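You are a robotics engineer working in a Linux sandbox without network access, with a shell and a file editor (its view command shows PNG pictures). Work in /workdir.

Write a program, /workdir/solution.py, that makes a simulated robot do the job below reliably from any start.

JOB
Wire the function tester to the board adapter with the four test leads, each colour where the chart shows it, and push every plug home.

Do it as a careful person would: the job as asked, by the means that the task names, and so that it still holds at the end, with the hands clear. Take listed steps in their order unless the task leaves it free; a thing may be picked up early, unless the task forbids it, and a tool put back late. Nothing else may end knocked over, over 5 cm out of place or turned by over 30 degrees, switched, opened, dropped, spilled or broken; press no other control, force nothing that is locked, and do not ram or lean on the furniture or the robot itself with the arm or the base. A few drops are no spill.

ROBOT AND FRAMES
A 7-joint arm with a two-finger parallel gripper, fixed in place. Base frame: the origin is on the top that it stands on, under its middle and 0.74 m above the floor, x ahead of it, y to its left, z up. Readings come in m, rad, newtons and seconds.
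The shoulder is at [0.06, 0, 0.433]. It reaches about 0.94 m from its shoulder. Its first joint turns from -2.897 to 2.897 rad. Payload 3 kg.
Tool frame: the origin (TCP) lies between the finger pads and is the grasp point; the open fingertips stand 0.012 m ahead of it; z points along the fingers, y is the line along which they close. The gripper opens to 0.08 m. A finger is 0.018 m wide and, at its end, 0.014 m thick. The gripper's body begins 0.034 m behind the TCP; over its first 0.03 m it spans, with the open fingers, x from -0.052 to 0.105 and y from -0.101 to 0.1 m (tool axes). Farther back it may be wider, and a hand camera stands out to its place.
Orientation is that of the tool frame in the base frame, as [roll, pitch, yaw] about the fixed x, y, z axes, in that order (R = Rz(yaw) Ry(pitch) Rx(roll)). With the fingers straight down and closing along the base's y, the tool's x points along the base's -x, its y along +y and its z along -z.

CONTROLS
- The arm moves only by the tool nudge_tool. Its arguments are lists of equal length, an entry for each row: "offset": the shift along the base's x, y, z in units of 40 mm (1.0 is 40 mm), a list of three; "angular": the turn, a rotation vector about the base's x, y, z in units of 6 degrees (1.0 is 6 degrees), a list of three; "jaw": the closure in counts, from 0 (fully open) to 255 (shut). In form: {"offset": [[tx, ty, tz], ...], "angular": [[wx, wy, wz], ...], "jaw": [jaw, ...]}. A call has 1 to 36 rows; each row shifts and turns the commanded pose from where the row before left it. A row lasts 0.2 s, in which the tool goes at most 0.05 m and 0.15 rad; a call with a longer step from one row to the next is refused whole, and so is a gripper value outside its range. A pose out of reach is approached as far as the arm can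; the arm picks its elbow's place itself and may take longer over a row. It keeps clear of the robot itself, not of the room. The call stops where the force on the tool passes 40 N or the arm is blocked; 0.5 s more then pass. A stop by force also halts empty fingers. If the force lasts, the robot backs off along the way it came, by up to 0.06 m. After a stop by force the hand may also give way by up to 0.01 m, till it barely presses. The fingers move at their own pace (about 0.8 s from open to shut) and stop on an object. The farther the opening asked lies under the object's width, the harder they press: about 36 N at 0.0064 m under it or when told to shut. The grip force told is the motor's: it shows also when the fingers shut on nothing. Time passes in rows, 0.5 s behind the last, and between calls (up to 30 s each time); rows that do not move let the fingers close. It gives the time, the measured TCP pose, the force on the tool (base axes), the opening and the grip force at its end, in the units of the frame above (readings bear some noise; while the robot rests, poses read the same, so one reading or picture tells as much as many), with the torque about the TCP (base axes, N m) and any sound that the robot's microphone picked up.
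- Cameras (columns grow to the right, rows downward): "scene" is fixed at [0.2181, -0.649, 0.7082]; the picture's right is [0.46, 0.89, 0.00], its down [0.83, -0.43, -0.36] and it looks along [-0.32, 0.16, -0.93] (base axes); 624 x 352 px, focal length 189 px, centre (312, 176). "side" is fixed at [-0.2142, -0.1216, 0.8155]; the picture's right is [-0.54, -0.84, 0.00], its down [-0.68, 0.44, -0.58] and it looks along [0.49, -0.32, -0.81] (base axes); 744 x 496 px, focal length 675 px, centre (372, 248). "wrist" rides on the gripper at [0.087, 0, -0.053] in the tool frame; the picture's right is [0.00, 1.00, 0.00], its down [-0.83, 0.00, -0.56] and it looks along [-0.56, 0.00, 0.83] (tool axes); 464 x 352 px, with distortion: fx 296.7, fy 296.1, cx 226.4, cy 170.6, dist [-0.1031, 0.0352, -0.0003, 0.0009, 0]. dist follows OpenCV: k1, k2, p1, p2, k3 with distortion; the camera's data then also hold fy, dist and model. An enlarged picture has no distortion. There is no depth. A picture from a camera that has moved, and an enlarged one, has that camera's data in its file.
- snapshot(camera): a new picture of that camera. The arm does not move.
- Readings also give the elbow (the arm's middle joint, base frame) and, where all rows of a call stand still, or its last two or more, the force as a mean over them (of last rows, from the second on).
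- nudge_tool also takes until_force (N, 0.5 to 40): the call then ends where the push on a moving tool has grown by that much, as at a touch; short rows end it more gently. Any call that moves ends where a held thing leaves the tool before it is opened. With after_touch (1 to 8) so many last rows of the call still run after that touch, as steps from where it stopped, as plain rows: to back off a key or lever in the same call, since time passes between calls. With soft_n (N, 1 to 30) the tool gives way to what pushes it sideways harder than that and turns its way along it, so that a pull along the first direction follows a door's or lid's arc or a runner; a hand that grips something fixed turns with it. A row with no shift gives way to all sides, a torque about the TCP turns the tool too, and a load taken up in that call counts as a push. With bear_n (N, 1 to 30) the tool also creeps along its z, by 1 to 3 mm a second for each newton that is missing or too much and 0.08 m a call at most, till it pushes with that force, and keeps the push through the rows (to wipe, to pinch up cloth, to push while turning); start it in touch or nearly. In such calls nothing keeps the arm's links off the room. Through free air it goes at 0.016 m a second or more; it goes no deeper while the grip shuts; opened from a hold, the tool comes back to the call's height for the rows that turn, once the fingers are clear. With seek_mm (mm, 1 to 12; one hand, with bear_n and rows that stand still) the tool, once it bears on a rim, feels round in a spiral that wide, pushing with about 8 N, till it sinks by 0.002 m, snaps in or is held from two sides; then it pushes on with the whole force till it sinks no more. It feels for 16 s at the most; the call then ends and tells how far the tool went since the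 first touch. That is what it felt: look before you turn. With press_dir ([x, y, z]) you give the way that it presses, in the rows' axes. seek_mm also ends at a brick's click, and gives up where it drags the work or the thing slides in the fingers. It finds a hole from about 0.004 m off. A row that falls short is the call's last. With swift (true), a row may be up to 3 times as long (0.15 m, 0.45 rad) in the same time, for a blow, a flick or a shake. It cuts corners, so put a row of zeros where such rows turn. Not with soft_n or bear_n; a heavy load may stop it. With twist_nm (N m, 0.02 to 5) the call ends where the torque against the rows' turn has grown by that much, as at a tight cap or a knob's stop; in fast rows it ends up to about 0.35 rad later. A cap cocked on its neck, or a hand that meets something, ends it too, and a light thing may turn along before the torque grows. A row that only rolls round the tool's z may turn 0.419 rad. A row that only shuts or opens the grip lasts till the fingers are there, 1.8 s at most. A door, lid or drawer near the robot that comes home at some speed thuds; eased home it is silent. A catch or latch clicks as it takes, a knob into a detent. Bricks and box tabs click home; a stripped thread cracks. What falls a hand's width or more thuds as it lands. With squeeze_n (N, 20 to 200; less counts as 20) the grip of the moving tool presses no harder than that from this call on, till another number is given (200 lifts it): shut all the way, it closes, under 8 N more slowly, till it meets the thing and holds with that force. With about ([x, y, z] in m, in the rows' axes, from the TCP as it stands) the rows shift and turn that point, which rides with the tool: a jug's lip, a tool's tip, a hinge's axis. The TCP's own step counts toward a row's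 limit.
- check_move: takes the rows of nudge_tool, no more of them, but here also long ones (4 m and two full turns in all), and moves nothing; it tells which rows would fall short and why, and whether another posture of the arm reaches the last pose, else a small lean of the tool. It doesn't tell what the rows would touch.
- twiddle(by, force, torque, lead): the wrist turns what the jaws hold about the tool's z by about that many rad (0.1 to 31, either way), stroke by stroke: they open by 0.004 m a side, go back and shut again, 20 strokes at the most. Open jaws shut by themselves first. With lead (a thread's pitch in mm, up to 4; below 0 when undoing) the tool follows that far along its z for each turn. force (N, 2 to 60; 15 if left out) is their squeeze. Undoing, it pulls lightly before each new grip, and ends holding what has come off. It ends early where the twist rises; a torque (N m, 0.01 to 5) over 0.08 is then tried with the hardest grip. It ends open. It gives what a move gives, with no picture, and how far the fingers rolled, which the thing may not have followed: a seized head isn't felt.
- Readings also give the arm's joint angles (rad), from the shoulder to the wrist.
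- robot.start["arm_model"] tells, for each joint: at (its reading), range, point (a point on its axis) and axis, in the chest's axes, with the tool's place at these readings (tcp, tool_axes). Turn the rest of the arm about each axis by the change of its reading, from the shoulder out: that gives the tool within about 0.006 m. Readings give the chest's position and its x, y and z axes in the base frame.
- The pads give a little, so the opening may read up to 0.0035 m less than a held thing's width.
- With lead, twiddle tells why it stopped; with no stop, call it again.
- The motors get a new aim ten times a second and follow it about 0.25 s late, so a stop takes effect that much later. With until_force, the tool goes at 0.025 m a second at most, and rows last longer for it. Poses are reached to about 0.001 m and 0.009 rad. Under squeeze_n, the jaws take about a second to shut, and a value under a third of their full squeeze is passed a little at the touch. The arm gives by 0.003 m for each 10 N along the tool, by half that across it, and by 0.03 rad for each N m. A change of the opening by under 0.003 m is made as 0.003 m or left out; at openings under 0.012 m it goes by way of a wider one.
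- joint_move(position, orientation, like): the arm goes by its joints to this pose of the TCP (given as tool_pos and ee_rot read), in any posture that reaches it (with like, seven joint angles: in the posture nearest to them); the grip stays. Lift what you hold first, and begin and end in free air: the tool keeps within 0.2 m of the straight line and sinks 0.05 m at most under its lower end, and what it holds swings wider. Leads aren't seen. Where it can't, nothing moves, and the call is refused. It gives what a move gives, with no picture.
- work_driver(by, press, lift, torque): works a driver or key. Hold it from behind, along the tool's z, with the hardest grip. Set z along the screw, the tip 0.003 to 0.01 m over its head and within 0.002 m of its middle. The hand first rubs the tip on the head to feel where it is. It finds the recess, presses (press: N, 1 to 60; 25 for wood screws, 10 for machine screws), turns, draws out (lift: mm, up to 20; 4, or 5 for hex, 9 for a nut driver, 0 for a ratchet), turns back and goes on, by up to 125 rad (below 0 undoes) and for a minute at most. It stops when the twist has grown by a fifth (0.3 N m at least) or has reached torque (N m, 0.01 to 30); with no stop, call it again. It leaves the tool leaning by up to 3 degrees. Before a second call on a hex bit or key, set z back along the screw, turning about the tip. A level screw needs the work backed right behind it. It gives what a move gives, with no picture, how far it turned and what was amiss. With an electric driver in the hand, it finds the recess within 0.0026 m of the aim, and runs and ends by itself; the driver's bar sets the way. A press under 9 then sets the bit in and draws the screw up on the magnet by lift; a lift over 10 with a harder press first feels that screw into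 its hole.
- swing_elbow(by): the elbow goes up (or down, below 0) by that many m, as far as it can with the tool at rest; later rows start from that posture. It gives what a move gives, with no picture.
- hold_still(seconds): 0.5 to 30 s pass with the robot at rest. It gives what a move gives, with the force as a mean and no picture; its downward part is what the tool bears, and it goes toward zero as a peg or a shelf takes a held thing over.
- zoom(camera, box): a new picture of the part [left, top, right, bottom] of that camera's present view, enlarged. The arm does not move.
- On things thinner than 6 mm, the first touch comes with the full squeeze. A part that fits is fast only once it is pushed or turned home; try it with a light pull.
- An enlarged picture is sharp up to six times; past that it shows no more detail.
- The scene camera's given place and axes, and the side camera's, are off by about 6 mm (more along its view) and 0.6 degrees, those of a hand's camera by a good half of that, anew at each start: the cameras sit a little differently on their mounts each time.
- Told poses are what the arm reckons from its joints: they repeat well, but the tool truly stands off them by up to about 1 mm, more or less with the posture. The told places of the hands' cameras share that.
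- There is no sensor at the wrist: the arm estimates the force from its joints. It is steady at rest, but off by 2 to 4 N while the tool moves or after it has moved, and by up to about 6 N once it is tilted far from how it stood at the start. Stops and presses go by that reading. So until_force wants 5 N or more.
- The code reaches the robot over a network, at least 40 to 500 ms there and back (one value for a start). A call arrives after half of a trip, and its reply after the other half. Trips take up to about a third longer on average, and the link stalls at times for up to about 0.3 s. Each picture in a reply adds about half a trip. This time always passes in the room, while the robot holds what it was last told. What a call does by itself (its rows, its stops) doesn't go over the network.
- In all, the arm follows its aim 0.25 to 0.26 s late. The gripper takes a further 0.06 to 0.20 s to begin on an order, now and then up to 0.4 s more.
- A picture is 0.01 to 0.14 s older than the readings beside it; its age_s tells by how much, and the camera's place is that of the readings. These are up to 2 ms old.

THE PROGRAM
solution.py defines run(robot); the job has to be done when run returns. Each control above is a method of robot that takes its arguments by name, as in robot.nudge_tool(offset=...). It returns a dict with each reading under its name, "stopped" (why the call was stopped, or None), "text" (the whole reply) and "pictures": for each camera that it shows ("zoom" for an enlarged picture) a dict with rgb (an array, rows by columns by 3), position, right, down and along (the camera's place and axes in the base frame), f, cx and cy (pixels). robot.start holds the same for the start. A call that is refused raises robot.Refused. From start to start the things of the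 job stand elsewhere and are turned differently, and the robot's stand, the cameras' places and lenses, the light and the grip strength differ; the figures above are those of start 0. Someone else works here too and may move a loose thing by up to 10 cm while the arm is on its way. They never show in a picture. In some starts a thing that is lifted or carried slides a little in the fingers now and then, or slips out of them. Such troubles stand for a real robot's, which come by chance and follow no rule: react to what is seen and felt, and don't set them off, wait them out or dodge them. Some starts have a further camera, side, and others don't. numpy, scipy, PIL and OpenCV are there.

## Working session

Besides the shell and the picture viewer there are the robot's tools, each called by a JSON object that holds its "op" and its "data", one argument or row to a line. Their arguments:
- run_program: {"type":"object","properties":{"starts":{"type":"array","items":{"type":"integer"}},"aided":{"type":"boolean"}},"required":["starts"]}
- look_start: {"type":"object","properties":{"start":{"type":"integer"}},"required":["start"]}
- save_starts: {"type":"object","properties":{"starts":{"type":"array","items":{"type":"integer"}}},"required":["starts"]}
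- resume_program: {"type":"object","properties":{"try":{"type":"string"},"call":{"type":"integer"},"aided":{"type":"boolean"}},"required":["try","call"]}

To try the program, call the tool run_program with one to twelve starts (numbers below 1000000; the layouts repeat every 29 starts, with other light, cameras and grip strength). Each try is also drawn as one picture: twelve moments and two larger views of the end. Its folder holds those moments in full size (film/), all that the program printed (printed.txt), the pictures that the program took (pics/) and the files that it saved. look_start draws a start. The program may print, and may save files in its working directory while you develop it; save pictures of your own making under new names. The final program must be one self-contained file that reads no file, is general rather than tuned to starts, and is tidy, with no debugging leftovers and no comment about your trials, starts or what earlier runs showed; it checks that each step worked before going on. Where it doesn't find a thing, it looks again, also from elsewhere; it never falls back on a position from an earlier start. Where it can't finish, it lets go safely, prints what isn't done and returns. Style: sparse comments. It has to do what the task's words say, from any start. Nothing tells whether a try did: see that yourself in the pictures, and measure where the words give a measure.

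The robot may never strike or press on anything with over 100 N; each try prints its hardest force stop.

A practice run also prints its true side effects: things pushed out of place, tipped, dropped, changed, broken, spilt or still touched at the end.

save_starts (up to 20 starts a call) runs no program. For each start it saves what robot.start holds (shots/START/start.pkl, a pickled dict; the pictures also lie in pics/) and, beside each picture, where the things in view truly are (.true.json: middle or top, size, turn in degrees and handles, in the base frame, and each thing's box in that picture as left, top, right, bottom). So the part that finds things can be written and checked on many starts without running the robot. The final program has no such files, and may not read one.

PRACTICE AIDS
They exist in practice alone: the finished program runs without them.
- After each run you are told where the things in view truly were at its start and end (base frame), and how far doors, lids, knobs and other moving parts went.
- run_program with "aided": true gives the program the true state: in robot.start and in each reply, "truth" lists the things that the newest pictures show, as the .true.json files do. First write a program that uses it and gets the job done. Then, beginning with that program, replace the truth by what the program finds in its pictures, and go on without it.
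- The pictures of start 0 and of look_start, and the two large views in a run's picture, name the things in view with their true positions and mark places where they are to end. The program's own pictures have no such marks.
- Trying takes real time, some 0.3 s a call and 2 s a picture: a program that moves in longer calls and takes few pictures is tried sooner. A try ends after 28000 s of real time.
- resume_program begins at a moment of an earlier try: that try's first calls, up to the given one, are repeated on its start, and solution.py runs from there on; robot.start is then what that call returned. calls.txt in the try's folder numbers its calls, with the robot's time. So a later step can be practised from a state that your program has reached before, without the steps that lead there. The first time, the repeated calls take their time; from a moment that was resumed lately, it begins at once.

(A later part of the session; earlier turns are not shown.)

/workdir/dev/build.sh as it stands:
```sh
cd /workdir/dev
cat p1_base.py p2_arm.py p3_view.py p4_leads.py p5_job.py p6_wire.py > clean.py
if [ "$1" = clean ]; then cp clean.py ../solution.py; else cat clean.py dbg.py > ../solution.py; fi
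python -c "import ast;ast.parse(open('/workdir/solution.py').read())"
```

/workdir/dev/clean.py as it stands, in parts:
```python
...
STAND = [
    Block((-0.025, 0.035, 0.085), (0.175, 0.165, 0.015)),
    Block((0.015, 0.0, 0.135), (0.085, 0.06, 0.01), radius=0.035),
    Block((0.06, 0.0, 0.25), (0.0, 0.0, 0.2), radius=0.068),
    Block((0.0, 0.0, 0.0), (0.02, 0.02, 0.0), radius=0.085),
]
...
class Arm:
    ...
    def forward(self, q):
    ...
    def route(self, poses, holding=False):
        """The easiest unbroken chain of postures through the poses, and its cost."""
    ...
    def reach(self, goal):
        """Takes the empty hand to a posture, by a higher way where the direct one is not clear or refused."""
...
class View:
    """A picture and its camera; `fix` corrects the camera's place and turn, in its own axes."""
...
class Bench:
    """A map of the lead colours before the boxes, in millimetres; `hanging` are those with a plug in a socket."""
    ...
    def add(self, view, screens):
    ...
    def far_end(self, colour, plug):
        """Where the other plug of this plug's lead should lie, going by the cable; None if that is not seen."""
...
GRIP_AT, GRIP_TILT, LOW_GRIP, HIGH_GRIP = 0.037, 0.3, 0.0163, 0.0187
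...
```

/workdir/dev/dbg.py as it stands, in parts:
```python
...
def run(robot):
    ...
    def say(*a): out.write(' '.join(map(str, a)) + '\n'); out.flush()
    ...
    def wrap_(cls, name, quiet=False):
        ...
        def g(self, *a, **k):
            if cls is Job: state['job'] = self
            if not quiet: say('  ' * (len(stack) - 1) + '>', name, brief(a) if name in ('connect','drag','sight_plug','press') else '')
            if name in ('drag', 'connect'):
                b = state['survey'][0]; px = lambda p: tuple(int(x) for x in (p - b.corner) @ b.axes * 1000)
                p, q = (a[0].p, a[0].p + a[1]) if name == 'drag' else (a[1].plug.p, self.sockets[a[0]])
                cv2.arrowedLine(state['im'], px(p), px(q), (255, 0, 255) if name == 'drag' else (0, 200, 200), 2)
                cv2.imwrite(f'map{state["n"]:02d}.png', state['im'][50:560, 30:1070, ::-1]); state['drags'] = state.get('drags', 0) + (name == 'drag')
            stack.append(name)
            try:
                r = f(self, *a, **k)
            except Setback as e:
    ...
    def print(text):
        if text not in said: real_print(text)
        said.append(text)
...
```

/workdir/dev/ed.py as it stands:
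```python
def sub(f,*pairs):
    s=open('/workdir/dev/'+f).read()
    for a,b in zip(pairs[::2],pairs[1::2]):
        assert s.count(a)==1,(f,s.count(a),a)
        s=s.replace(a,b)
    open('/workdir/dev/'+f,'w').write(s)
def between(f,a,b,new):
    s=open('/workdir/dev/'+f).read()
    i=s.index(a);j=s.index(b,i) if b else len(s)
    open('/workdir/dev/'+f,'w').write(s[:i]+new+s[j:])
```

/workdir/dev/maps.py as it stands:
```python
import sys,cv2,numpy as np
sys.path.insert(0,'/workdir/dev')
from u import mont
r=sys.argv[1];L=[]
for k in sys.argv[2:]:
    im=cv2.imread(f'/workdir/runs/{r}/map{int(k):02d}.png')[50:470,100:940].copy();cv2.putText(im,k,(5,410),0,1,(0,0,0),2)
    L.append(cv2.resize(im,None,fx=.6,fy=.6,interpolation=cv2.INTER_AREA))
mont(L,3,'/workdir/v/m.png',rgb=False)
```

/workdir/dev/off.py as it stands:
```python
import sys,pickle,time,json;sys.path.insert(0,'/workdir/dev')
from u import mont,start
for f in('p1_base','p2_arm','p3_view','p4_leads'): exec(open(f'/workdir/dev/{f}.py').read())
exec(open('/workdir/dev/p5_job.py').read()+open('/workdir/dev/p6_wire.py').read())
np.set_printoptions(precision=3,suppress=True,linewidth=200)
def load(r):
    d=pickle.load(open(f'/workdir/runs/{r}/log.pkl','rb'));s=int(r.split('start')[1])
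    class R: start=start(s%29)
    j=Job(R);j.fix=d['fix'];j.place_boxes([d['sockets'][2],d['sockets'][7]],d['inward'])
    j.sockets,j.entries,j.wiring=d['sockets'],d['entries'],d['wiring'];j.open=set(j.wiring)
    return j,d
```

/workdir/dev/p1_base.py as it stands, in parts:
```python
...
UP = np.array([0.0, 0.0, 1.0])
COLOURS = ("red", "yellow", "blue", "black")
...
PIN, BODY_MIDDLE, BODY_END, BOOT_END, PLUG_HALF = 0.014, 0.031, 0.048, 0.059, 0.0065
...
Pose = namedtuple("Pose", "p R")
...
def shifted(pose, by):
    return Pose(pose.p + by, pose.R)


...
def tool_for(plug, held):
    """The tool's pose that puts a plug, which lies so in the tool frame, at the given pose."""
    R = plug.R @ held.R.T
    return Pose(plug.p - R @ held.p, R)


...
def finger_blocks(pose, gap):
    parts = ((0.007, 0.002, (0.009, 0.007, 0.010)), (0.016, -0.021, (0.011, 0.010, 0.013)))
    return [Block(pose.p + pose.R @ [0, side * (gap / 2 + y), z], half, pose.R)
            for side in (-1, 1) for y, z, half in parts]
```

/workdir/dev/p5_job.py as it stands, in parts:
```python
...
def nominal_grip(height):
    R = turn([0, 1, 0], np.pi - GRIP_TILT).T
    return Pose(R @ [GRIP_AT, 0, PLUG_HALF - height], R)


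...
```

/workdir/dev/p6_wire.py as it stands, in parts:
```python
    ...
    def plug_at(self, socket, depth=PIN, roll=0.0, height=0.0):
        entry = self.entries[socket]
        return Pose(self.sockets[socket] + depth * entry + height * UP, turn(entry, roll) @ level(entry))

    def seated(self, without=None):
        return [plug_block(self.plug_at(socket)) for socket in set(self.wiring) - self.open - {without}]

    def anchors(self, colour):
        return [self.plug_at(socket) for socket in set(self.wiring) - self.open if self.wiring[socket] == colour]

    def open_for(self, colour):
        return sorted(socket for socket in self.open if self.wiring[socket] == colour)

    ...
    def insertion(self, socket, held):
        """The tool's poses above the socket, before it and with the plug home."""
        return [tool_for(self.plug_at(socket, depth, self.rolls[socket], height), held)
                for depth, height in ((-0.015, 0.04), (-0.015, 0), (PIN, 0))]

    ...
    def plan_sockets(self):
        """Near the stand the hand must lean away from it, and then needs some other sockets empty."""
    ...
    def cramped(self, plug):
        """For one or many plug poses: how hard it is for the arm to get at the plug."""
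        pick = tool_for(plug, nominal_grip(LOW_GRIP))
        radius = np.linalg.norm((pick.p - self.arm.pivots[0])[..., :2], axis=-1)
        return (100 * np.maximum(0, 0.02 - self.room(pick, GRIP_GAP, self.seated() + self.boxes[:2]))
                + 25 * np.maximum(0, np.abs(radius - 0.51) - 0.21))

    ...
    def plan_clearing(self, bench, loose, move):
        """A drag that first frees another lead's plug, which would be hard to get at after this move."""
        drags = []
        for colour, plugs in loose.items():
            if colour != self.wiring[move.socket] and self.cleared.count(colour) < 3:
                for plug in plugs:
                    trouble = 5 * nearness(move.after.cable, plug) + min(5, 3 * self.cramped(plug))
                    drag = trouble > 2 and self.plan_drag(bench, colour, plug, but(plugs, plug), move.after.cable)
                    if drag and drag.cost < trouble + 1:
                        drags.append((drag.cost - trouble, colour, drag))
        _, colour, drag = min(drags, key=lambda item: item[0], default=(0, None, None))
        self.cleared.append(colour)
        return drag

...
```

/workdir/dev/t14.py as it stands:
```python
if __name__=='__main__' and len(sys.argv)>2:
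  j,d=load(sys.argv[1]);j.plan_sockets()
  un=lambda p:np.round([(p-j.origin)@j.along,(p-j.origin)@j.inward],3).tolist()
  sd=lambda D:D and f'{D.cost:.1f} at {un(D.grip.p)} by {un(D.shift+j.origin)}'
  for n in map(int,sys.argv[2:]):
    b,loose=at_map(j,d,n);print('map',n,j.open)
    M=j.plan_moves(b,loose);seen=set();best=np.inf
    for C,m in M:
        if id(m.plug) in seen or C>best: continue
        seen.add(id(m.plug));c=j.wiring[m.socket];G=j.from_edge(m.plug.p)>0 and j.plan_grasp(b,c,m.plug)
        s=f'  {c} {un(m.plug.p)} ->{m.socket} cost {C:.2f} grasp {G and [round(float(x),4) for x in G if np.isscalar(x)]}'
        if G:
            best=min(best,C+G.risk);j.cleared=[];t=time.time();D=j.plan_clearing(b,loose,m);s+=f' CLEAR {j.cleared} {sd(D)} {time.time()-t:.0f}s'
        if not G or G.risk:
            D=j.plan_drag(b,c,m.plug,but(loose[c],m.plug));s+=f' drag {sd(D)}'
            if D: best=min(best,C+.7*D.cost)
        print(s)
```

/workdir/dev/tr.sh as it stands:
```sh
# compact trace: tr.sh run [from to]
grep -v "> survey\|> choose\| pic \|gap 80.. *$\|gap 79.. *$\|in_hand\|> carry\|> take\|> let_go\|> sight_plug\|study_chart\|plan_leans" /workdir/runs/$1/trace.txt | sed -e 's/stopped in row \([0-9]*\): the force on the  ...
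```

```bash
cd /workdir/dev && cat > h.py <<'E'
exec(open('/workdir/dev/off.py').read())
def at_map(j,d,n,close=True):
    g=[e for e in d['log'] if e['stack'][-1:]==['survey'] and e['n']==n-1]
    j.open=set(g[0]['open']);j.depths={s:PIN for s in set(j.wiring)-j.open}
    if close: g+=[e for e in d['log'] if e['stack'][-1:]==['look_closely'] and e['n']==n]
    b=Bench(j.origin,j.inward,{j.wiring[s] for s in set(j.wiring)-j.open})
    for e in g: b.add(View(e['picture'],e['fix']),[*STAND,*j.boxes,*j.seated(),*finger_blocks(Pose(*e['tool']),.08)])
    loose={c:b.plugs(c,len(j.open_for(c))) for c in COLOURS}
    for c,plugs in loose.items():
        if len(plugs)==len(j.open_for(c))-1: plugs+=filter(None,[b.far_end(c,(plugs+j.anchors(c))[0])])
    return b,loose
E
cat h.py t14.py > x && mv x t14.py; nproc
(python t14.py 018_start14 1 2 3 4 5 8 > a.txt &  python t14.py 018_start12 1 2 3 4 5 6 7 8 > b.txt; wait); cat a.txt b.txt
```

```text
2
map 1 {0, 1, 3, 4, 5, 6, 8, 9}
  blue [-0.06, -0.078] ->4 cost 18.26 grasp [0.0, 0.024, 0.0, 0.0, 0.0] CLEAR ['yellow'] 1.9 at [0.277, -0.167] by [-0.054, -0.129] 11s
map 2 {0, 1, 3, 5, 6, 8, 9}
  yellow [0.254, -0.022] ->3 cost 17.23 grasp None drag 3.6 at [0.201, -0.086] by [-0.0, -0.1]
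  blue [-0.166, -0.11] ->9 cost 18.61 grasp [0.0, 0.024, 0.0, 0.0, 0.0] CLEAR ['yellow'] 4.4 at [0.201, -0.086] by [0.076, -0.185] 10s
map 3 {0, 1, 3, 5, 6, 8}
  black [-0.243, -0.033] ->1 cost 18.60 grasp [0.0, 0.024, 0.0, 0.0, 0.0] CLEAR ['yellow'] 2.0 at [0.278, -0.165] by [-0.054, -0.129] 10s
map 4 {0, 3, 5, 6, 8}
  red [0.051, -0.097] ->0 cost 15.81 grasp [0.0, 0.024, 0.0, 0.0, 0.0] CLEAR ['yellow'] 2.0 at [0.279, -0.164] by [-0.054, -0.129] 7s
map 5 {8, 3, 5, 6}
  red [0.206, -0.062] ->6 cost 12.05 grasp [0.0, 0.018, 0.0, 0.0, 5.5] CLEAR ['yellow'] 1.2 at [0.233, -0.206] by [-0.185, -0.076] 6s drag 9.4 at [-0.045, -0.177] by [-0.035, -0.035]
  black [-0.339, -0.082] ->8 cost 12.25 grasp [0.0, 0.024, 0.0, 0.0, 0.0] CLEAR ['yellow'] 1.2 at [0.233, -0.206] by [-0.185, -0.076] 8s
map 8 {3, 6}
  red [0.21, -0.06] ->6 cost 15.94 grasp [0.0, 0.018, 0.0, 0.0, 5.5] CLEAR [None] None 1s drag None
  yellow [0.252, -0.019] ->3 cost 16.83 grasp None drag None
map 1 {0, 1, 3, 4, 5, 6, 8, 9}
  blue [-0.13, -0.116] ->4 cost 13.38 grasp [0.0, 0.024, 0.0, 0.0, 0.0] CLEAR ['yellow'] 1.6 at [0.299, -0.172] by [-0.05, 0.0] 7s
map 2 {0, 1, 3, 5, 6, 8, 9}
  red [-0.012, -0.156] ->0 cost 10.62 grasp [0.0, 0.024, 0.0, 0.0, 0.0] CLEAR ['black'] 2.8 at [-0.167, -0.132] by [0.046, 0.019] 12s
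map 3 {1, 3, 5, 6, 8, 9}
  red [0.119, -0.136] ->6 cost 10.69 grasp [0.0, 0.024, 0.0, 0.0, 0.0] CLEAR ['black'] 2.0 at [-0.167, -0.132] by [0.046, 0.019] 12s
map 4 {1, 3, 5, 8, 9}
  yellow [0.203, -0.085] ->3 cost 11.16 grasp [0.0, 0.024, 0.0, 0.0, 0.0] CLEAR [None] None 2s
map 5 {8, 1, 5, 9}
  yellow [0.292, -0.121] ->5 cost 10.69 grasp [0.0, 0.024, 0.0, -0.03, 0.0] CLEAR [None] None 5s
  blue [-0.236, -0.092] ->9 cost 10.69 grasp [0.0, 0.024, 0.0, 0.0, 0.0] CLEAR [None] None 3s
map 6 {8, 1, 9}
  blue [-0.236, -0.092] ->9 cost 9.53 grasp [0.0, 0.024, 0.0, 0.0, 0.0] CLEAR [None] None 0s
map 7 {8, 1}
  black [-0.182, -0.052] ->1 cost 8.11 grasp [0.0, 0.024, 0.0, 0.0, 0.0] CLEAR [None] None 0s
map 8 {1}
  black [-0.103, -0.155] ->1 cost 6.34 grasp [0.0, 0.018, 0.0, 0.0, 5.5] CLEAR [None] None 0s drag None
```

```bash
cd /workdir/dev && python - <<'E'
from ed import *
sub('p6_wire.py',"min(5, 3 * self.cramped(plug))","4 * (self.cramped(plug) > 1.8)")
sub('dbg.py',"if name in ('drag', 'connect'):","if name == 'drag' and self.cleared[-1:] and len(self.cleared) > state.get('cl', 0): say('  CLEARING', self.cleared[-1])\n            if name in ('drag', 'connect'):\n                state['cl'] = len(self.cleared)")
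E
cat > ev.sh <<'E'
sh /workdir/dev/tr.sh $1 | grep -v "^ *#" | grep -v "look_closely\|> wire\|> enter\|sight_plug\|plan_sockets\|set(),\|File \|r = f\|raise \|Traceback" | sed 's/^ *REFUSED.*/REF/; s/^> drag (P\[\([-0-9]*\)[.0-9]*, \([-0-9]*\).*\],\[\([-0-9.]*\), \([-0-9.]*\), [-0.]*\],\([.0-9]*\),.*/drag \1,\2 by \3,\4 \5/; s/^> connect (\([0-9]\),(P\[\([-0-9]*\)[.0-9]*, \([-0-9]*\)[^]]*\],\([-0-9.]*\),P\[[^,]*, [^,]*, \([^]]*\)\],\([^)]*\)).*/con\1 \2,\3 \4 h\5 \6/; s/ \[[-0-9. ]*\]$//; s/> review//; s/> press /pr/; s/ h20.3 0.024,0,0,0$//' | cut -c1-90 | paste -sd' ' | sed 's/ MAP/\n/g; s/  */ /g; s/\( REF\)\{2,\}/ REF+/g' | cut -c1-${2:-330}
E
sh build.sh
```

```text
(no output)
```

{"op": "run_program", "data": {
  "starts": [12,14,17,5,7,11,23,26]
}}

```text
start 12: the program ran to its end; ended at 891 s after 609 calls; force stops 1, the hardest at 40 N; side effects: none; picture: runs/019_start12/film.png
truly, at the start (base frame, m): red test lead middle [0.23, -0.598, 0.003]; red test plug middle [0.251, -0.45, 0.007], turned -30.0 degrees; red test plug middle [0.347, -0.504, 0.007], turned -30.0 degrees; black test lead middle [0.081, -0.355, 0.004]; black test plug middle [0.089, -0.205, 0.007], turned -30.0 degrees; black test plug middle [0.192, -0.251, 0.007], turned -24.0 degrees; yellow test lead middle [0.368, -0.671, 0.003]; yellow test plug middle [0.446, -0.542, 0.007], turned -52.0 degrees; yellow test plug middle [0.513, -0.629, 0.007], turned -52.0 degrees; blue test lead middle [0.04, -0.354, 0.004]; blue test plug middle [0.13, -0.236, 0.007], turned -57.0 degrees; blue test plug middle [0.188, -0.325, 0.007], turned -58.0 degrees; wiring chart middle [0.547, -0.16, 0.133], turned -45.0 degrees
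truly, at the end (base frame, m): red test lead middle [0.247, -0.368, 0.017]; red test plug middle [0.222, -0.181, 0.036], turned -45.0 degrees; red test plug middle [0.441, -0.4, 0.036], turned -45.0 degrees; black test lead middle [0.299, -0.407, 0.023]; black test plug middle [0.498, -0.456, 0.036], turned -45.0 degrees; black test plug middle [0.251, -0.209, 0.036], turned 135.0 degrees; yellow test lead middle [0.304, -0.436, 0.018]; yellow test plug middle [0.307, -0.265, 0.036], turned -45.0 degrees; yellow test plug middle [0.413, -0.372, 0.036], turned -45.0 degrees; blue test lead middle [0.343, -0.454, 0.028]; blue test plug middle [0.526, -0.485, 0.036], turned -45.0 degrees; blue test plug middle [0.335, -0.294, 0.036], turned -45.0 degrees; wiring chart middle [0.547, -0.16, 0.133], turned -45.0 degrees
Trying again: no way was found for the plug.
Done: all plugs are home.
END open set() time 890.9 calls 609 setbacks 2 drags 5

start 14: the program ran to its end; ended at 1146 s after 666 calls; force stops 1, the hardest at 40 N; side effects: none; picture: runs/019_start14/film.png
truly, at the start (base frame, m): red test lead middle [0.306, -0.263, 0.003]; red test plug middle [0.18, -0.345, 0.007], turned 102.0 degrees; red test plug middle [0.158, -0.238, 0.007], turned 101.0 degrees; black test lead middle [0.264, -0.613, 0.003]; black test plug middle [0.167, -0.728, 0.007], turned 118.0 degrees; black test plug middle [0.115, -0.631, 0.007], turned 118.0 degrees; yellow test lead middle [0.244, -0.208, 0.004]; yellow test plug middle [0.1, -0.167, 0.007], turned 53.0 degrees; yellow test plug middle [0.167, -0.079, 0.007], turned 52.0 degrees; blue test lead middle [0.311, -0.466, 0.003]; blue test plug middle [0.193, -0.559, 0.007], turned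 107.0 degrees; blue test plug middle [0.161, -0.454, 0.007], turned 107.0 degrees; wiring chart middle [-0.169, -0.395, 0.133], turned 89.0 degrees
truly, at the end (base frame, m): red test lead middle [0.152, -0.469, 0.032]; red test plug middle [0.071, -0.615, 0.036], turned 90.0 degrees; red test plug middle [0.071, -0.305, 0.036], turned 90.0 degrees; black test lead middle [0.176, -0.398, 0.017]; black test plug middle [0.071, -0.575, 0.036], turned 90.0 degrees; black test plug middle [0.071, -0.225, 0.036], turned 90.0 degrees; yellow test lead middle [0.177, -0.395, 0.024]; yellow test plug middle [0.071, -0.495, 0.036], turned 90.0 degrees; yellow test plug middle [0.071, -0.345, 0.037], turned 90.0 degrees; blue test lead middle [0.19, -0.338, 0.014]; blue test plug middle [0.071, -0.455, 0.036], turned 90.0 degrees; blue test plug middle [0.071, -0.185, 0.036], turned 89.0 degrees; wiring chart middle [-0.169, -0.395, 0.133], turned 89.0 degrees
Done: all plugs are home.
END open set() time 1144.8 calls 666 setbacks 1 drags 8

start 17: the program ran to its end; ended at 1495 s after 770 calls; force stops 0; side effects: none; picture: runs/019_start17/film.png
truly, at the start (base frame, m): red test lead middle [0.284, -0.237, 0.003]; red test plug middle [0.178, -0.339, 0.007], turned 108.0 degrees; red test plug middle [0.131, -0.239, 0.007], turned 112.0 degrees; black test lead middle [0.195, -0.7, 0.003]; black test plug middle [0.086, -0.803, 0.007], turned 112.0 degrees; black test plug middle [0.045, -0.701, 0.007], turned 112.0 degrees; yellow test lead middle [0.356, -0.184, 0.004]; yellow test plug middle [0.215, -0.185, 0.009], turned 65.0 degrees; yellow test plug middle [0.24, -0.077, 0.007], turned 64.0 degrees; blue test lead middle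 [0.272, -0.544, 0.003]; blue test plug middle [0.128, -0.587, 0.007], turned 85.0 degrees; blue test plug middle [0.137, -0.477, 0.007], turned 85.0 degrees; wiring chart middle [-0.162, -0.379, 0.133], turned 90.0 degrees
truly, at the end (base frame, m): red test lead middle [0.164, -0.473, 0.033]; red test plug middle [0.071, -0.305, 0.036], turned 90.0 degrees; red test plug middle [0.07, -0.615, 0.036], turned 90.0 degrees; black test lead middle [0.166, -0.408, 0.02]; black test plug middle [0.071, -0.225, 0.036], turned 90.0 degrees; black test plug middle [0.07, -0.575, 0.036], turned 90.0 degrees; yellow test lead middle [0.15, -0.393, 0.021]; yellow test plug middle [0.07, -0.495, 0.036], turned 90.0 degrees; yellow test plug middle [0.07, -0.345, 0.036], turned -60.0 degrees; blue test lead middle [0.193, -0.307, 0.016]; blue test plug middle [0.07, -0.455, 0.036], turned 90.0 degrees; blue test plug middle [0.071, -0.185, 0.036], turned 89.0 degrees; wiring chart middle [-0.162, -0.379, 0.133], turned 90.0 degrees
Trying again: the pin did not find the socket.
Done: all plugs are home.
END open set() time 1493.9 calls 770 setbacks 2 drags 9

start 5: the program ran to its end; ended at 1133 s after 674 calls; force stops 0; side effects: none; picture: runs/019_start5/film.png
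truly, at the start (base frame, m): red test lead middle [0.124, -0.488, 0.003]; red test plug middle [0.228, -0.379, 0.007], turned -65.0 degrees; red test plug middle [0.274, -0.479, 0.007], turned -65.0 degrees; black test lead middle [0.057, -0.334, 0.003]; black test plug middle [0.079, -0.185, 0.007], turned -30.0 degrees; black test plug middle [0.175, -0.24, 0.007], turned -30.0 degrees; yellow test lead middle [0.251, -0.572, 0.003]; yellow test plug middle [0.37, -0.466, 0.007], turned -83.0 degrees; yellow test plug middle [0.384, -0.575, 0.007], turned -83.0 degrees; blue test lead middle [0.183, -0.394, 0.003]; blue test plug middle [0.224, -0.249, 0.007], turned -37.0 degrees; blue test plug middle [0.312, -0.316, 0.007], turned -37.0 degrees; wiring chart middle [0.506, -0.137, 0.133], turned -46.0 degrees
truly, at the end (base frame, m): red test lead middle [0.252, -0.374, 0.014]; red test plug middle [0.222, -0.181, 0.036], turned -45.0 degrees; red test plug middle [0.442, -0.4, 0.036], turned -45.0 degrees; black test lead middle [0.299, -0.408, 0.018]; black test plug middle [0.251, -0.209, 0.036], turned -45.0 degrees; black test plug middle [0.498, -0.456, 0.036], turned -45.0 degrees; yellow test lead middle [0.32, -0.438, 0.016]; yellow test plug middle [0.307, -0.265, 0.036], turned -45.0 degrees; yellow test plug middle [0.413, -0.372, 0.036], turned -45.0 degrees; blue test lead middle [0.372, -0.485, 0.016]; blue test plug middle [0.335, -0.294, 0.036], turned -45.0 degrees; blue test plug middle [0.526, -0.485, 0.036], turned -45.0 degrees; wiring chart middle [0.506, -0.137, 0.133], turned -46.0 degrees
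Done: all plugs are home.
END open set() time 1132.5 calls 674 setbacks 1 drags 9

start 7: the program ran to its end; ended at 722 s after 514 calls; force stops 0; side effects: none; picture: runs/019_start7/film.png
truly, at the start (base frame, m): red test lead middle [0.195, -0.558, 0.004]; red test plug middle [0.217, -0.41, 0.007], turned -28.0 degrees; red test plug middle [0.313, -0.464, 0.007], turned -30.0 degrees; black test lead middle [0.054, -0.392, 0.003]; black test plug middle [0.064, -0.242, 0.007], turned -25.0 degrees; black test plug middle [0.163, -0.288, 0.007], turned -25.0 degrees; yellow test lead middle [0.358, -0.701, 0.003]; yellow test plug middle [0.419, -0.564, 0.007], turned -45.0 degrees; yellow test plug middle [0.496, -0.642, 0.007], turned -45.0 degrees; blue test lead middle [0.206, -0.486, 0.003]; blue test plug middle [0.225, -0.337, 0.007], turned -29.0 degrees; blue test plug middle [0.322, -0.39, 0.007], turned -29.0 degrees
truly, at the end (base frame, m): red test lead middle [0.26, -0.38, 0.016]; red test plug middle [0.222, -0.181, 0.036], turned -45.0 degrees; red test plug middle [0.441, -0.4, 0.036], turned -45.0 degrees; black test lead middle [0.3, -0.409, 0.022]; black test plug middle [0.251, -0.209, 0.036], turned -45.0 degrees; black test plug middle [0.498, -0.457, 0.036], turned -45.0 degrees; yellow test lead middle [0.262, -0.414, 0.016]; yellow test plug middle [0.307, -0.266, 0.036], turned -45.0 degrees; yellow test plug middle [0.413, -0.372, 0.036], turned -45.0 degrees; blue test lead middle [0.33, -0.447, 0.015]; blue test plug middle [0.336, -0.294, 0.036], turned -45.0 degrees; blue test plug middle [0.526, -0.485, 0.036], turned -45.0 degrees; wiring chart middle [0.538, -0.155, 0.133], turned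 -45.0 degrees
Done: all plugs are home.
END open set() time 722.0 calls 514 setbacks 1 drags 3

start 11: the program ran to its end; ended at 986 s after 671 calls; force stops 0; side effects: none; picture: runs/019_start11/film.png
truly, at the start (base frame, m): red test lead middle [0.276, -0.532, 0.003]; red test plug middle [0.348, -0.404, 0.007], turned -65.0 degrees; red test plug middle [0.393, -0.504, 0.007], turned -65.0 degrees; black test lead middle [0.07, -0.448, 0.003]; black test plug middle [0.148, -0.319, 0.007], turned -52.0 degrees; black test plug middle [0.215, -0.407, 0.007], turned -53.0 degrees; yellow test lead middle [0.319, -0.701, 0.003]; yellow test plug middle [0.304, -0.552, 0.007], turned -15.0 degrees; yellow test plug middle [0.41, -0.582, 0.007], turned -16.0 degrees; blue test lead middle [0.18, -0.421, 0.003]; blue test plug middle [0.225, -0.278, 0.007], turned -39.0 degrees; blue test plug middle [0.311, -0.347, 0.007], turned -39.0 degrees; wiring chart middle [0.517, -0.142, 0.133], turned -46.0 degrees
truly, at the end (base frame, m): red test lead middle [0.271, -0.376, 0.016]; red test plug middle [0.223, -0.181, 0.036], turned -44.0 degrees; red test plug middle [0.442, -0.4, 0.036], turned -45.0 degrees; black test lead middle [0.298, -0.406, 0.018]; black test plug middle [0.251, -0.209, 0.036], turned -45.0 degrees; black test plug middle [0.498, -0.456, 0.036], turned -45.0 degrees; yellow test lead middle [0.27, -0.42, 0.016]; yellow test plug middle [0.307, -0.266, 0.036], turned -45.0 degrees; yellow test plug middle [0.413, -0.372, 0.036], turned -45.0 degrees; blue test lead middle [0.337, -0.468, 0.014]; blue test plug middle [0.336, -0.294, 0.036], turned -45.0 degrees; blue test plug middle [0.527, -0.485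, 0.036], turned -45.0 degrees; wiring chart middle [0.517, -0.142, 0.133], turned -46.0 degrees
Done: all plugs are home.
END open set() time 985.8 calls 671 setbacks 1 drags 9

start 23: the program ran to its end; ended at 1267 s after 825 calls; force stops 0; side effects: none; picture: runs/019_start23/film.png
truly, at the start (base frame, m): red test lead middle [0.334, -0.265, 0.004]; red test plug middle [0.235, -0.379, 0.007], turned 118.0 degrees; red test plug middle [0.186, -0.283, 0.007], turned 116.0 degrees; black test lead middle [0.29, -0.663, 0.003]; black test plug middle [0.162, -0.741, 0.007], turned 100.0 degrees; black test plug middle [0.142, -0.633, 0.007], turned 100.0 degrees; yellow test lead middle [0.311, -0.199, 0.004]; yellow test plug middle [0.163, -0.215, 0.007], turned 78.0 degrees; yellow test plug middle [0.188, -0.11, 0.007], turned 76.0 degrees; blue test lead middle [0.284, -0.468, 0.003]; blue test plug middle [0.169, -0.564, 0.007], turned 108.0 degrees; blue test plug middle [0.134, -0.459, 0.007], turned 108.0 degrees; wiring chart middle [-0.171, -0.4, 0.133], turned 90.0 degrees
truly, at the end (base frame, m): red test lead middle [0.188, -0.463, 0.023]; red test plug middle [0.07, -0.615, 0.036], turned 90.0 degrees; red test plug middle [0.07, -0.305, 0.036], turned 90.0 degrees; black test lead middle [0.166, -0.404, 0.024]; black test plug middle [0.071, -0.226, 0.036], turned 89.0 degrees; black test plug middle [0.07, -0.575, 0.036], turned 90.0 degrees; yellow test lead middle [0.184, -0.436, 0.032]; yellow test plug middle [0.07, -0.345, 0.036], turned 90.0 degrees; yellow test plug middle [0.07, -0.495, 0.036], turned 90.0 degrees; blue test lead middle [0.192, -0.329, 0.027]; blue test plug middle [0.07,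 -0.185, 0.036], turned 90.0 degrees; blue test plug middle [0.07, -0.455, 0.036], turned -90.0 degrees; wiring chart middle [-0.171, -0.4, 0.133], turned 90.0 degrees
Trying again: the pin did not find the socket.
Trying again: the plug was not reached.
Done: all plugs are home.
END open set() time 1266.9 calls 825 setbacks 4 drags 6

start 26: the program ran to its end; ended at 967 s after 545 calls; force stops 0; side effects: none; picture: runs/019_start26/film.png
truly, at the start (base frame, m): red test lead middle [0.315, -0.428, 0.004]; red test plug middle [0.172, -0.476, 0.007], turned 91.0 degrees; red test plug middle [0.177, -0.367, 0.007], turned 86.0 degrees; black test lead middle [0.261, -0.712, 0.003]; black test plug middle [0.114, -0.745, 0.007], turned 81.0 degrees; black test plug middle [0.13, -0.636, 0.007], turned 81.0 degrees; yellow test lead middle [0.254, -0.294, 0.003]; yellow test plug middle [0.105, -0.282, 0.007], turned 64.0 degrees; yellow test plug middle [0.153, -0.183, 0.007], turned 64.0 degrees; blue test lead middle [0.266, -0.472, 0.003]; blue test plug middle [0.136, -0.547, 0.007], turned 99.0 degrees; blue test plug middle [0.12, -0.438, 0.007], turned 99.0 degrees
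truly, at the end (base frame, m): red test lead middle [0.156, -0.448, 0.025]; red test plug middle [0.07, -0.615, 0.036], turned 90.0 degrees; red test plug middle [0.07, -0.305, 0.036], turned 90.0 degrees; black test lead middle [0.17, -0.402, 0.024]; black test plug middle [0.071, -0.225, 0.036], turned 90.0 degrees; black test plug middle [0.07, -0.575, 0.036], turned 90.0 degrees; yellow test lead middle [0.2, -0.387, 0.018]; yellow test plug middle [0.07, -0.495, 0.036], turned 90.0 degrees; yellow test plug middle [0.071, -0.345, 0.036], turned 90.0 degrees; blue test lead middle [0.194, -0.331, 0.015]; blue test plug middle [0.07, -0.455, 0.036], turned 90.0 degrees; blue test plug middle [0.071, -0.185, 0.036], turned 89.0 degrees; wiring chart middle [-0.161, -0.446, 0.133], turned 90.0 degrees
Trying again: the plug was not reached.
Done: all plugs are home.
END open set() time 966.0 calls 545 setbacks 2 drags 4
```

```bash
cd /workdir; for s in 12 14 17 5 11 23; do echo "== $s"; sh dev/ev.sh 019_start$s 130 | sed 's/depths.*//' | paste -sd'|' | cut -c1-1500; done; grep -h -B3 -A3 "passed\|40 N" runs/019_start12/trace.txt runs/019_start14/trace.txt | cut -c1-200
```

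```text
== 12
| 1 drag 74,-439 by 0.129,0.054 0 CLEARING black | 2 drag 144,-406 by 0.053,0.053 0 CLEARING black | 3 drag 82,-224 by -0.099,-0.099 0 CLEARING black | 4 con4 268,-214 -0.2 | 5 con0 266,-423 0 | 6 con6 372,-500 0 | 7 con3 468,-522 0 | 8 con5 508,-614 0 h20.3 0.024,0,-0.03,0 | 9 con9 156,-216 0 h20.3 0.024,0,-0.03,0 ! no way was found for the plug | 10 con9 152,-203 0 | 11 con8 -0,-313 0 | 12 drag 242,-277 by -0.0,-0.05 0 | 13 drag 239,-326 by -0.028,-0.011 0 | 14 con1 244,-243 0 
== 14
| 1 drag 219,-121 by 0.129,-0.054 0 CLEARING yellow | 2 drag 225,-224 by 0.1,0.0 0 CLEARING red | 3 drag 156,-205 by 0.038,-0.092 0 CLEARING yellow | 4 drag 182,-285 by -0.011,-0.028 0 CLEARING yellow | 5 con9 135,-460 0 | 6 drag 304,-224 by 0.0,0.05 0 CLEARING red | 7 con4 180,-573 0 | 8 con3 101,-271 0 | 9 drag 342,-358 by 0.0,0.1 0 CLEARING red | 10 con8 85,-643 0 | 11 con1 180,-635 0 | 12 con6 212,-175 0 h20.3 0.024,0,0.04,0 | 13 drag 314,-300 by 0.054,0.129 0 | 14 drag 294,-274 by 0.077,-0.185 0 | 15 con0 238,-263 0 h22.6 0.024,0,-0.03,0 | 16 con5 320,-248 0 
== 17
| 1 drag 177,-221 by -0.029,-0.069 0 CLEARING red | 2 drag 128,-667 by 0.069,-0.029 0 CLEARING black | 3 drag 283,-99 by 0.071,-0.071 0 CLEARING yellow | 4 drag 134,-783 by 0.099,0.099 0 CLEARING black | 5 drag 164,-278 by 0.129,-0.054 0 CLEARING red | 6 drag 295,-347 by -0.071,0.071 0 | 7 con9 105,-473 0 | 8 drag 359,-302 by -0.0,-0.2 0 CLEARING yellow | 9 con4 125,-582 -0.2 | 10 con1 82,-727 0 | 11 drag 264,-383 by 0.054,-0.129 0 CLEARING red | 12 con0 242,-421 0 | 13 con3 289,-360 0 | 14 con5 336,-304 0 h20.3 0.024,0,0.04,0 ! the pin did not find the socket | 15 con8 143,-707 0 | 16 con5 345,-344 0 h20.3 0.024,0,0.04,0 | 17 drag 231,-460 by 0.129,-0.054 0 | 18 con6 319,-451 0 h20.3 0.024,0,0.04,0 
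== 5
| 1 drag 150,-282 by -0.092,-0.038 0 CLEARING black | 2 drag 55,-227 by 0.046,-0.019 0 CLEARING black | 3 drag 81,-327 by -0.028,0.011 0 CLEARING black | 4 con0 255,-368 0 h22.6 0.024,0,0,0 | 5 drag 282,-356 by 0.021,-0.021 0 CLEARING blue | 6 con3 397,-464 0 h20.3 0.024,0,-0.03,0 | 7 drag 195,-287 by 0.021,-0.021 0 CLEARING blue | 8 con6 301,-467 0 h20.3 0.024,0,-0.03,0 | 9 drag 212,-304 by 0.0,0.03 0 CLEARING blue | 10 con5 403,-584 0 | 11 con9 351,-312 0 h20.3 0.024,0,-0.03,0 | 12 con8 98,-246 0 h22.6 0.024,0,0,0 | 13 con1 145,-255 0 h22.6 0.018,0,0,2.5 | 14 drag 353,-528 by 0.185,-0.077 0 | 15 drag 370,-526 by -0.0,-0.2 0 | 16 drag 350,-618 by -0.05,0.0 0 | 17 con4 271,-544 0 
== 11
| 1 drag 107,-349 by -0.021,0.021 0 CLEARING black | 2 drag 280,-636 by 0.071,-0.071 0 CLEARING yellow | 3 drag 401,-631 by 0.075,0.0 0 CLEARING yellow | 4 drag 346,-685 by 0.075,0.0 0 CLEARING yellow | 5 drag 396,-547 by -0.099,-0.099 0 CLEARING red | 6 drag 176,-435 by -0.05,0.0 0 CLEARING black | 7 con9 331,-324 0 | 8 drag 160,-474 by -0.099,0.099 0 CLEARING black | 9 con4 224,-255 0 h20.3 0.024,0,-0.03,0 | 10 drag 327,-503 by 0.0,0.1 0 CLEARING red | 11 con8 183,-354 0 | 12 con1 130,-278 0 | 13 con0 357,-335 0 h20.3 0.024,0,-0.03,0 | 14 con6 431,-405 0 | 15 con5 505,-554 0 | 16 drag 287,-553 by -0.185,0.077 0 | 17 con3 198,-362 0 
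== 23
| 1 con5 137,-206 0 REF+ | 2 drag 231,-127 by 0.129,-0.054 0 CLEARING yellow | 3 con9 105,-466 0 ! the pin did not find the socket | 4 con9 147,-565 0 | 5 con4 91,-442 0 | 6 con1 110,-637 0 | 7 drag 277,-297 by 0.0,0.2 0 CLEARING red | 8 drag 312,-274 by 0.054,0.129 0 | 9 con8 130,-745 0 | 10 con3 347,89 0 | 11 con0 291,-305 0 | 12 con6 261,-404 0 h22.6 0.018,0,0,5.5 | 13 drag 247,-478 by -0.0,-0.14 0 | 14 con6 133,-364 0 h22.6 0.018,0,0.04,2.5 ! the pin did not find the socket | 15 drag 279,-451 by 0.077,-0.185 0 | 16 drag 285,-510 by 0.069,-0.029 0 | 17 con6 282,-499 0 
  CLEARING black
     #50 t63 nudge  [ 218.3 -289.3  159.9] F [0.2 0.6 0.8] gap 19.7  
     #53 t68 nudge  [  74.5 -439.1   24.9] F [-0.3  1.9  0.6] gap 19.7  
     #54 t71 nudge {'until_force': 6} [  74.5 -438.7   12.3] F [0.4 1.4 1.8] gap 19.7 stopped in row 11: the force on the tool passed its limit at 40 N (the 
     #55 t72 nudge  [  74.1 -438.6   13. ] F [0.7 0.8 0.4] gap 19.7  
     #56 t73 nudge  [  74.1 -438.6   13. ] F [0.9 0.9 0.5] gap 3.2  
     #58 t74 nudge {'until_force': 7} [  74.7 -439.8   19.6] F [ 0.1  0.1 -1.1] gap 3.2  
--
> drag (P[294.8, -274.1, 13.0],[0.077, -0.185, 0.0],0,[-0.864, 0.424, -0.001, 2.756, -0.009, -0.039, -2.25])
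     #476 t824 nudge  [ 237.  -175.4  151.8] F [-0.8 -0.8 -1.9] gap 20.2  
     #479 t832 nudge  [ 295.  -273.8   24.8] F [1.6 1.  1. ] gap 20.2  
     #480 t835 nudge {'until_force': 6} [ 295.2 -273.9   12.6] F [-0.3 -0.1 -1.2] gap 20.2 stopped in row 11: the force on the tool passed its limit at 40 N (the 
     #481 t836 nudge  [ 295.2 -274.    12.7] F [-0.1  0.  -1.3] gap 20.2  
     #482 t838 nudge  [ 295.2 -273.9   13.7] F [-1.1  0.5 -0.7] gap 2.5  
     #484 t839 nudge {'until_force': 7} [ 295.9 -274.4   18.7] F [ 0.6 -0.7 -0.8] gap 2.5  
```

```bash
cd /workdir && python dev/maps.py 019_start5 1 2 3 4 5 6 7 8 9 10 11 12
```

```text
(no output)
```

View /workdir/v/m.png

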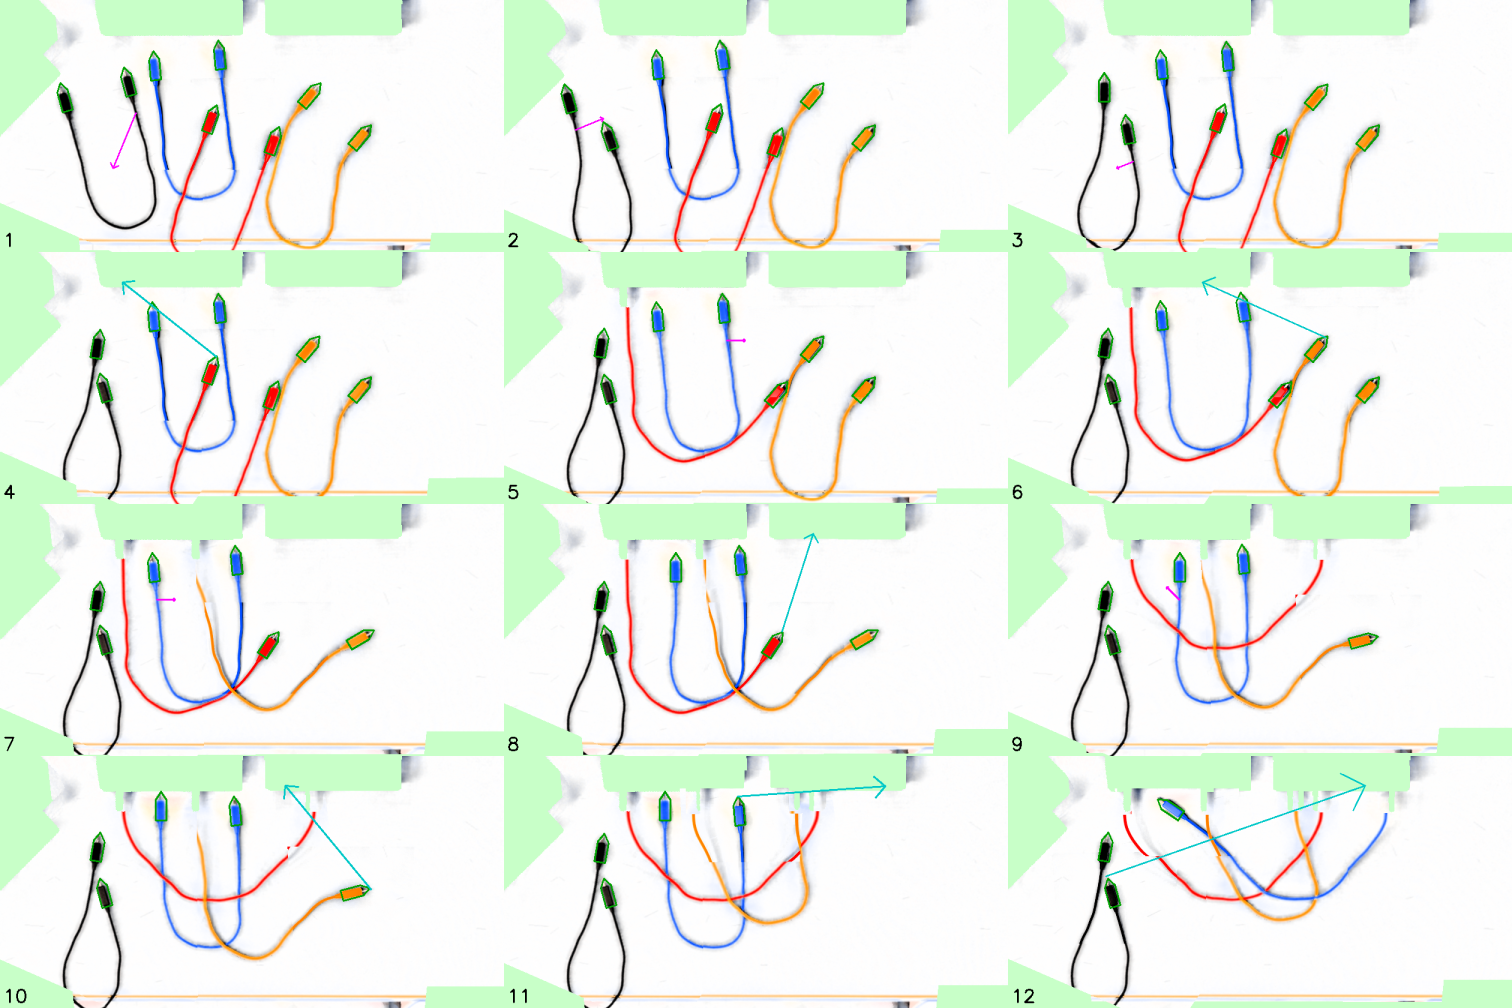

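```bash
cd /workdir && for r in 019_start17 019_start23 018_start20; do echo == $r; sh dev/tr.sh $r | grep -B11 "did not find" | grep -v "^ *> enter" | cut -c1-260; done; grep -B4 "not reached" runs/019_start23/trace.txt runs/019_start26/trace.txt runs/018_start16/trace.txt | cut -c1-200 | grep -v nudge
```

```text
== 019_start17
 #493 t993 [ 313.9 -332.9 16.3] F [-0.9 -0.1 1.6] gap 12.0 
 #494 t995 [ 340.2 -301.8 24. ] F [-0.8 -0.7 -0.5] gap 12.0 
 #495 t997 [ 340. -301.9 81.6] F [-0.4 -0.6 -1.4] gap 12.0 
 < sight_plug (P[137.9, -346.3, 64.7],0.9226)
 #512 t1022 {'uf': 10} [ 102.5 -345.5 46.9] F [-2.4 0.8 0.5] gap 12.0 
 #513 t1023 {'uf': 8} [ 92.7 -345.5 46.6] F [-0.5 2.4 -1. ] gap 12.0 
 #514 t1025 {'uf': 7} [ 91.3 -345.4 47.3] F [0.3 2.3 0.3] gap 12.0 STOP4 
 #515 t1026 [ 94. -345.2 47. ] F [-0.5 1.8 -1.3] gap 12.0 
 #516 t1030 {'seek_mm': 5} [ 84.2 -344.7 49.1] F [ 1.8 1.6 -0.5] gap 12.0 stopped in row 5: it sank and bears again, or is held from two sides; ['the tool went since the first touch: [-0.0071, 0.0006, 0.002]', 
 #517 t1032 [ 102.7 -344.5 48.9] F [-3. 0.1 -1.4] gap 12.0 
 ! the pin did not find the socket [-0.672 0.717 -0.384 2.534 1.454 0.126 0.702]
== 019_start23
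 #134 t205 [ 142.9 -456.3 16.3] F [ 0.6 -0.5 1.6] gap 12.1 
 #135 t206 [ 142.7 -456.6 24.1] F [ 0.6 -0.7 0.3] gap 12.1 
 #136 t208 [ 142.3 -456.2 80.9] F [-0.4 0. 0.5] gap 12.1 
 < sight_plug (P[136.1, -285.3, 58.9],0.885)
 #146 t220 {'uf': 10} [ 108.7 -189. 46. ] F [-0.2 -0.1 2.4] gap 12.1 
 #147 t221 {'uf': 8} [ 99.1 -188.6 45.7] F [0.5 1.1 2.9] gap 12.1 
 #148 t223 {'uf': 7} [ 93.8 -189.4 45.5] F [0.6 1.2 2.8] gap 12.1 STOP8 
 #149 t224 [ 96.2 -188.9 45.2] F [-0.5 1.6 2.8] gap 12.1 
 #150 t236 {'seek_mm': 5} [ 91.7 -187.9 43.2] F [ 4.4 -0.2 -0.6] gap 12.1 ['the tool went since the first touch: [-0.0018, 0.0014, -0.0024]']
 #151 t238 [ 107.3 -187.5 43.5] F [-1. 0.6 2.2] gap 12.1 
 ! the pin did not find the socket [-0.96 0.569 -0.19 2.845 -0.028 0.265 1.95 ]
--
 #637 t949 [ 169.5 -373. 18.8] F [0.5 0.4 3.2] gap 12.1 
 #638 t950 [ 131.2 -362.7 26.1] F [1.6 0.6 0.6] gap 12.1 
 #639 t952 [ 130.2 -362.1 83.3] F [-0.9 0.4 -1.1] gap 12.1 
 < sight_plug (P[145.9, -304.9, 48.6],0.9337)
 #650 t964 {'uf': 10} [ 110.6 -304.7 50.8] F [0.6 0.7 3.1] gap 12.1 
 #651 t965 {'uf': 8} [ 100.5 -305.3 50.5] F [1.3 0.1 2.9] gap 12.1 
 #652 t968 {'uf': 7} [ 93.5 -304.6 50.8] F [0.8 0.3 2.8] gap 12.1 STOP10 
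 #653 t969 [ 96.3 -304.4 51. ] F [-0.6 0.9 2.9] gap 12.1 
 #654 t986 {'seek_mm': 5} [ 93.4 -302.3 55.3] F [ 7.3 -1.7 1.3] gap 12.1 ['the tool went since the first touch: [0.0001, 0.0027, 0.0043]']
 #655 t988 [ 107.5 -301.1 54.5] F [-0.5 0.7 0.5] gap 12.1 
 ! the pin did not find the socket [-1.424 0.548 0.112 2.601 -1.356 0.621 -3.108]
== 018_start20
 #231 t353 [ 325.2 -349. 81.7] F [ 0. 0. -1.3] gap 12.2 
 < sight_plug (P[474.2, -533.1, 54.2],0.9157)
 #242 t366 {'uf': 10} [ 499.3 -510.2 47.6] F [2.1 1. 0.2] gap 12.2 
 #243 t368 {'uf': 8} [ 507. -503.1 47.1] F [-0.1 -0.5 -0.3] gap 12.2 
 #244 t371 {'uf': 7} [ 510.3 -500.2 47.8] F [1.2 0. 0.2] gap 12.2 STOP12 
 #245 t372 [ 508. -502.2 47.4] F [ 4.8 0.8 -0.4] gap 12.2 
 #246 t388 {'seek_mm': 5} [ 514.5 -496.7 40.2] F [-1.1 -0.4 1.7] gap 12.2 stopped in row 5: it sank and bears again, or is held from two sides; ['the tool went since the first touch: [0.0042, 0.0032, -0.007]', 
 #247 t392 {'uf': 21.9} [ 514.5 -496.1 40.7] F [ 2. -0.4 1.8] gap 12.2 STOP17 
 #248 t397 {'uf': 32.0} [ 514.8 -496.1 40.6] F [0.3 0.1 1.7] gap 12.2 STOP22 
 #249 t399 [ 515.1 -496.6 39.9] F [25. 22.7 3.7] gap 12.2 
 ! the pin did not find the socket [-1.014 1.075 0.126 1.457 0.524 0.771 -2.15 ]
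runs/019_start23/trace.txt-> press (8)
runs/019_start23/trace.txt:     ! the plug was not reached [-1.555  0.318  0.045  2.752 -1.316  0.335 -3.342]
--
runs/019_start26/trace.txt-> press (6)
runs/019_start26/trace.txt:     ! the plug was not reached [-0.405  0.555 -0.679  2.744  0.648  0.133  1.461]
--
runs/018_start16/trace.txt-> press (8)
runs/018_start16/trace.txt:     ! the plug was not reached [-1.546  0.316  0.028  2.754 -1.337  0.321 -3.332]
```

```bash
cd /workdir/dev && cat > t24.py <<'E'
exec(open('/workdir/dev/h.py').read())
for r,s,q in (('019_start23',8,[-1.555,0.318,0.045,2.752,-1.316,0.335,-3.342]),('019_start26',6,[-0.405,0.555,-0.679,2.744,0.648,0.133,1.461])):
    j,d=load(r);j.plan_sockets();j.open=set();a=j.arm;a.q=np.array(q);a.gap=.02;t=a.forward(a.q)[0];a.pose=Pose(t.p[0],t.R[0]);print(a.pose.p,j.rolls[s],a.low,a.high)
    held=nominal_grip(LOW_GRIP);pose=tool_for(j.plug_at(s,PIN,j.rolls[s]),held)
    for k in range(4):
        chain,c=a.route([shifted(pose,0.06*UP),pose,j.insertion(s,held)[2]])
        a.to_posture=lambda q:True
        print(c,chain and chain[0],chain and a.reach(chain[0]))
E
python t24.py
```

```text
[ 0.097 -0.305  0.107] -0.25 [-2.862 -1.728 -2.862  0.105 -2.862 -0.576 -3.648] [2.862 1.728 2.862 3.037 2.862 3.124 2.077]
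2.4608821028753707 [-2.294  0.363  0.675  2.873 -1.207  0.579 -3.593] True
2.464351621761525 [-2.293  0.363  0.675  2.873 -1.207  0.579 -3.594] True
2.166803570490213 [-2.682  0.566  0.987  2.853 -1.38   0.817 -3.511] False
2.401051690764287 [-2.343  0.379  0.716  2.871 -1.226  0.6   -3.583] True
[ 0.097 -0.344  0.107] -0.0 [-2.862 -1.728 -2.862  0.105 -2.862 -0.576 -3.648] [2.862 1.728 2.862 3.037 2.862 3.124 2.077]
1.4541984902570873 [-0.411  0.54  -0.606  2.82   0.937  0.063  1.231] True
1.4488368294274545 [-0.405  0.543 -0.609  2.818  0.951  0.067  1.22 ] True
1.4373812398940657 [-0.411  0.54  -0.606  2.821  0.933  0.063  1.233] True
1.4288312463505073 [-2.087  0.368  0.472  2.744 -1.482  0.465 -3.317] False
```

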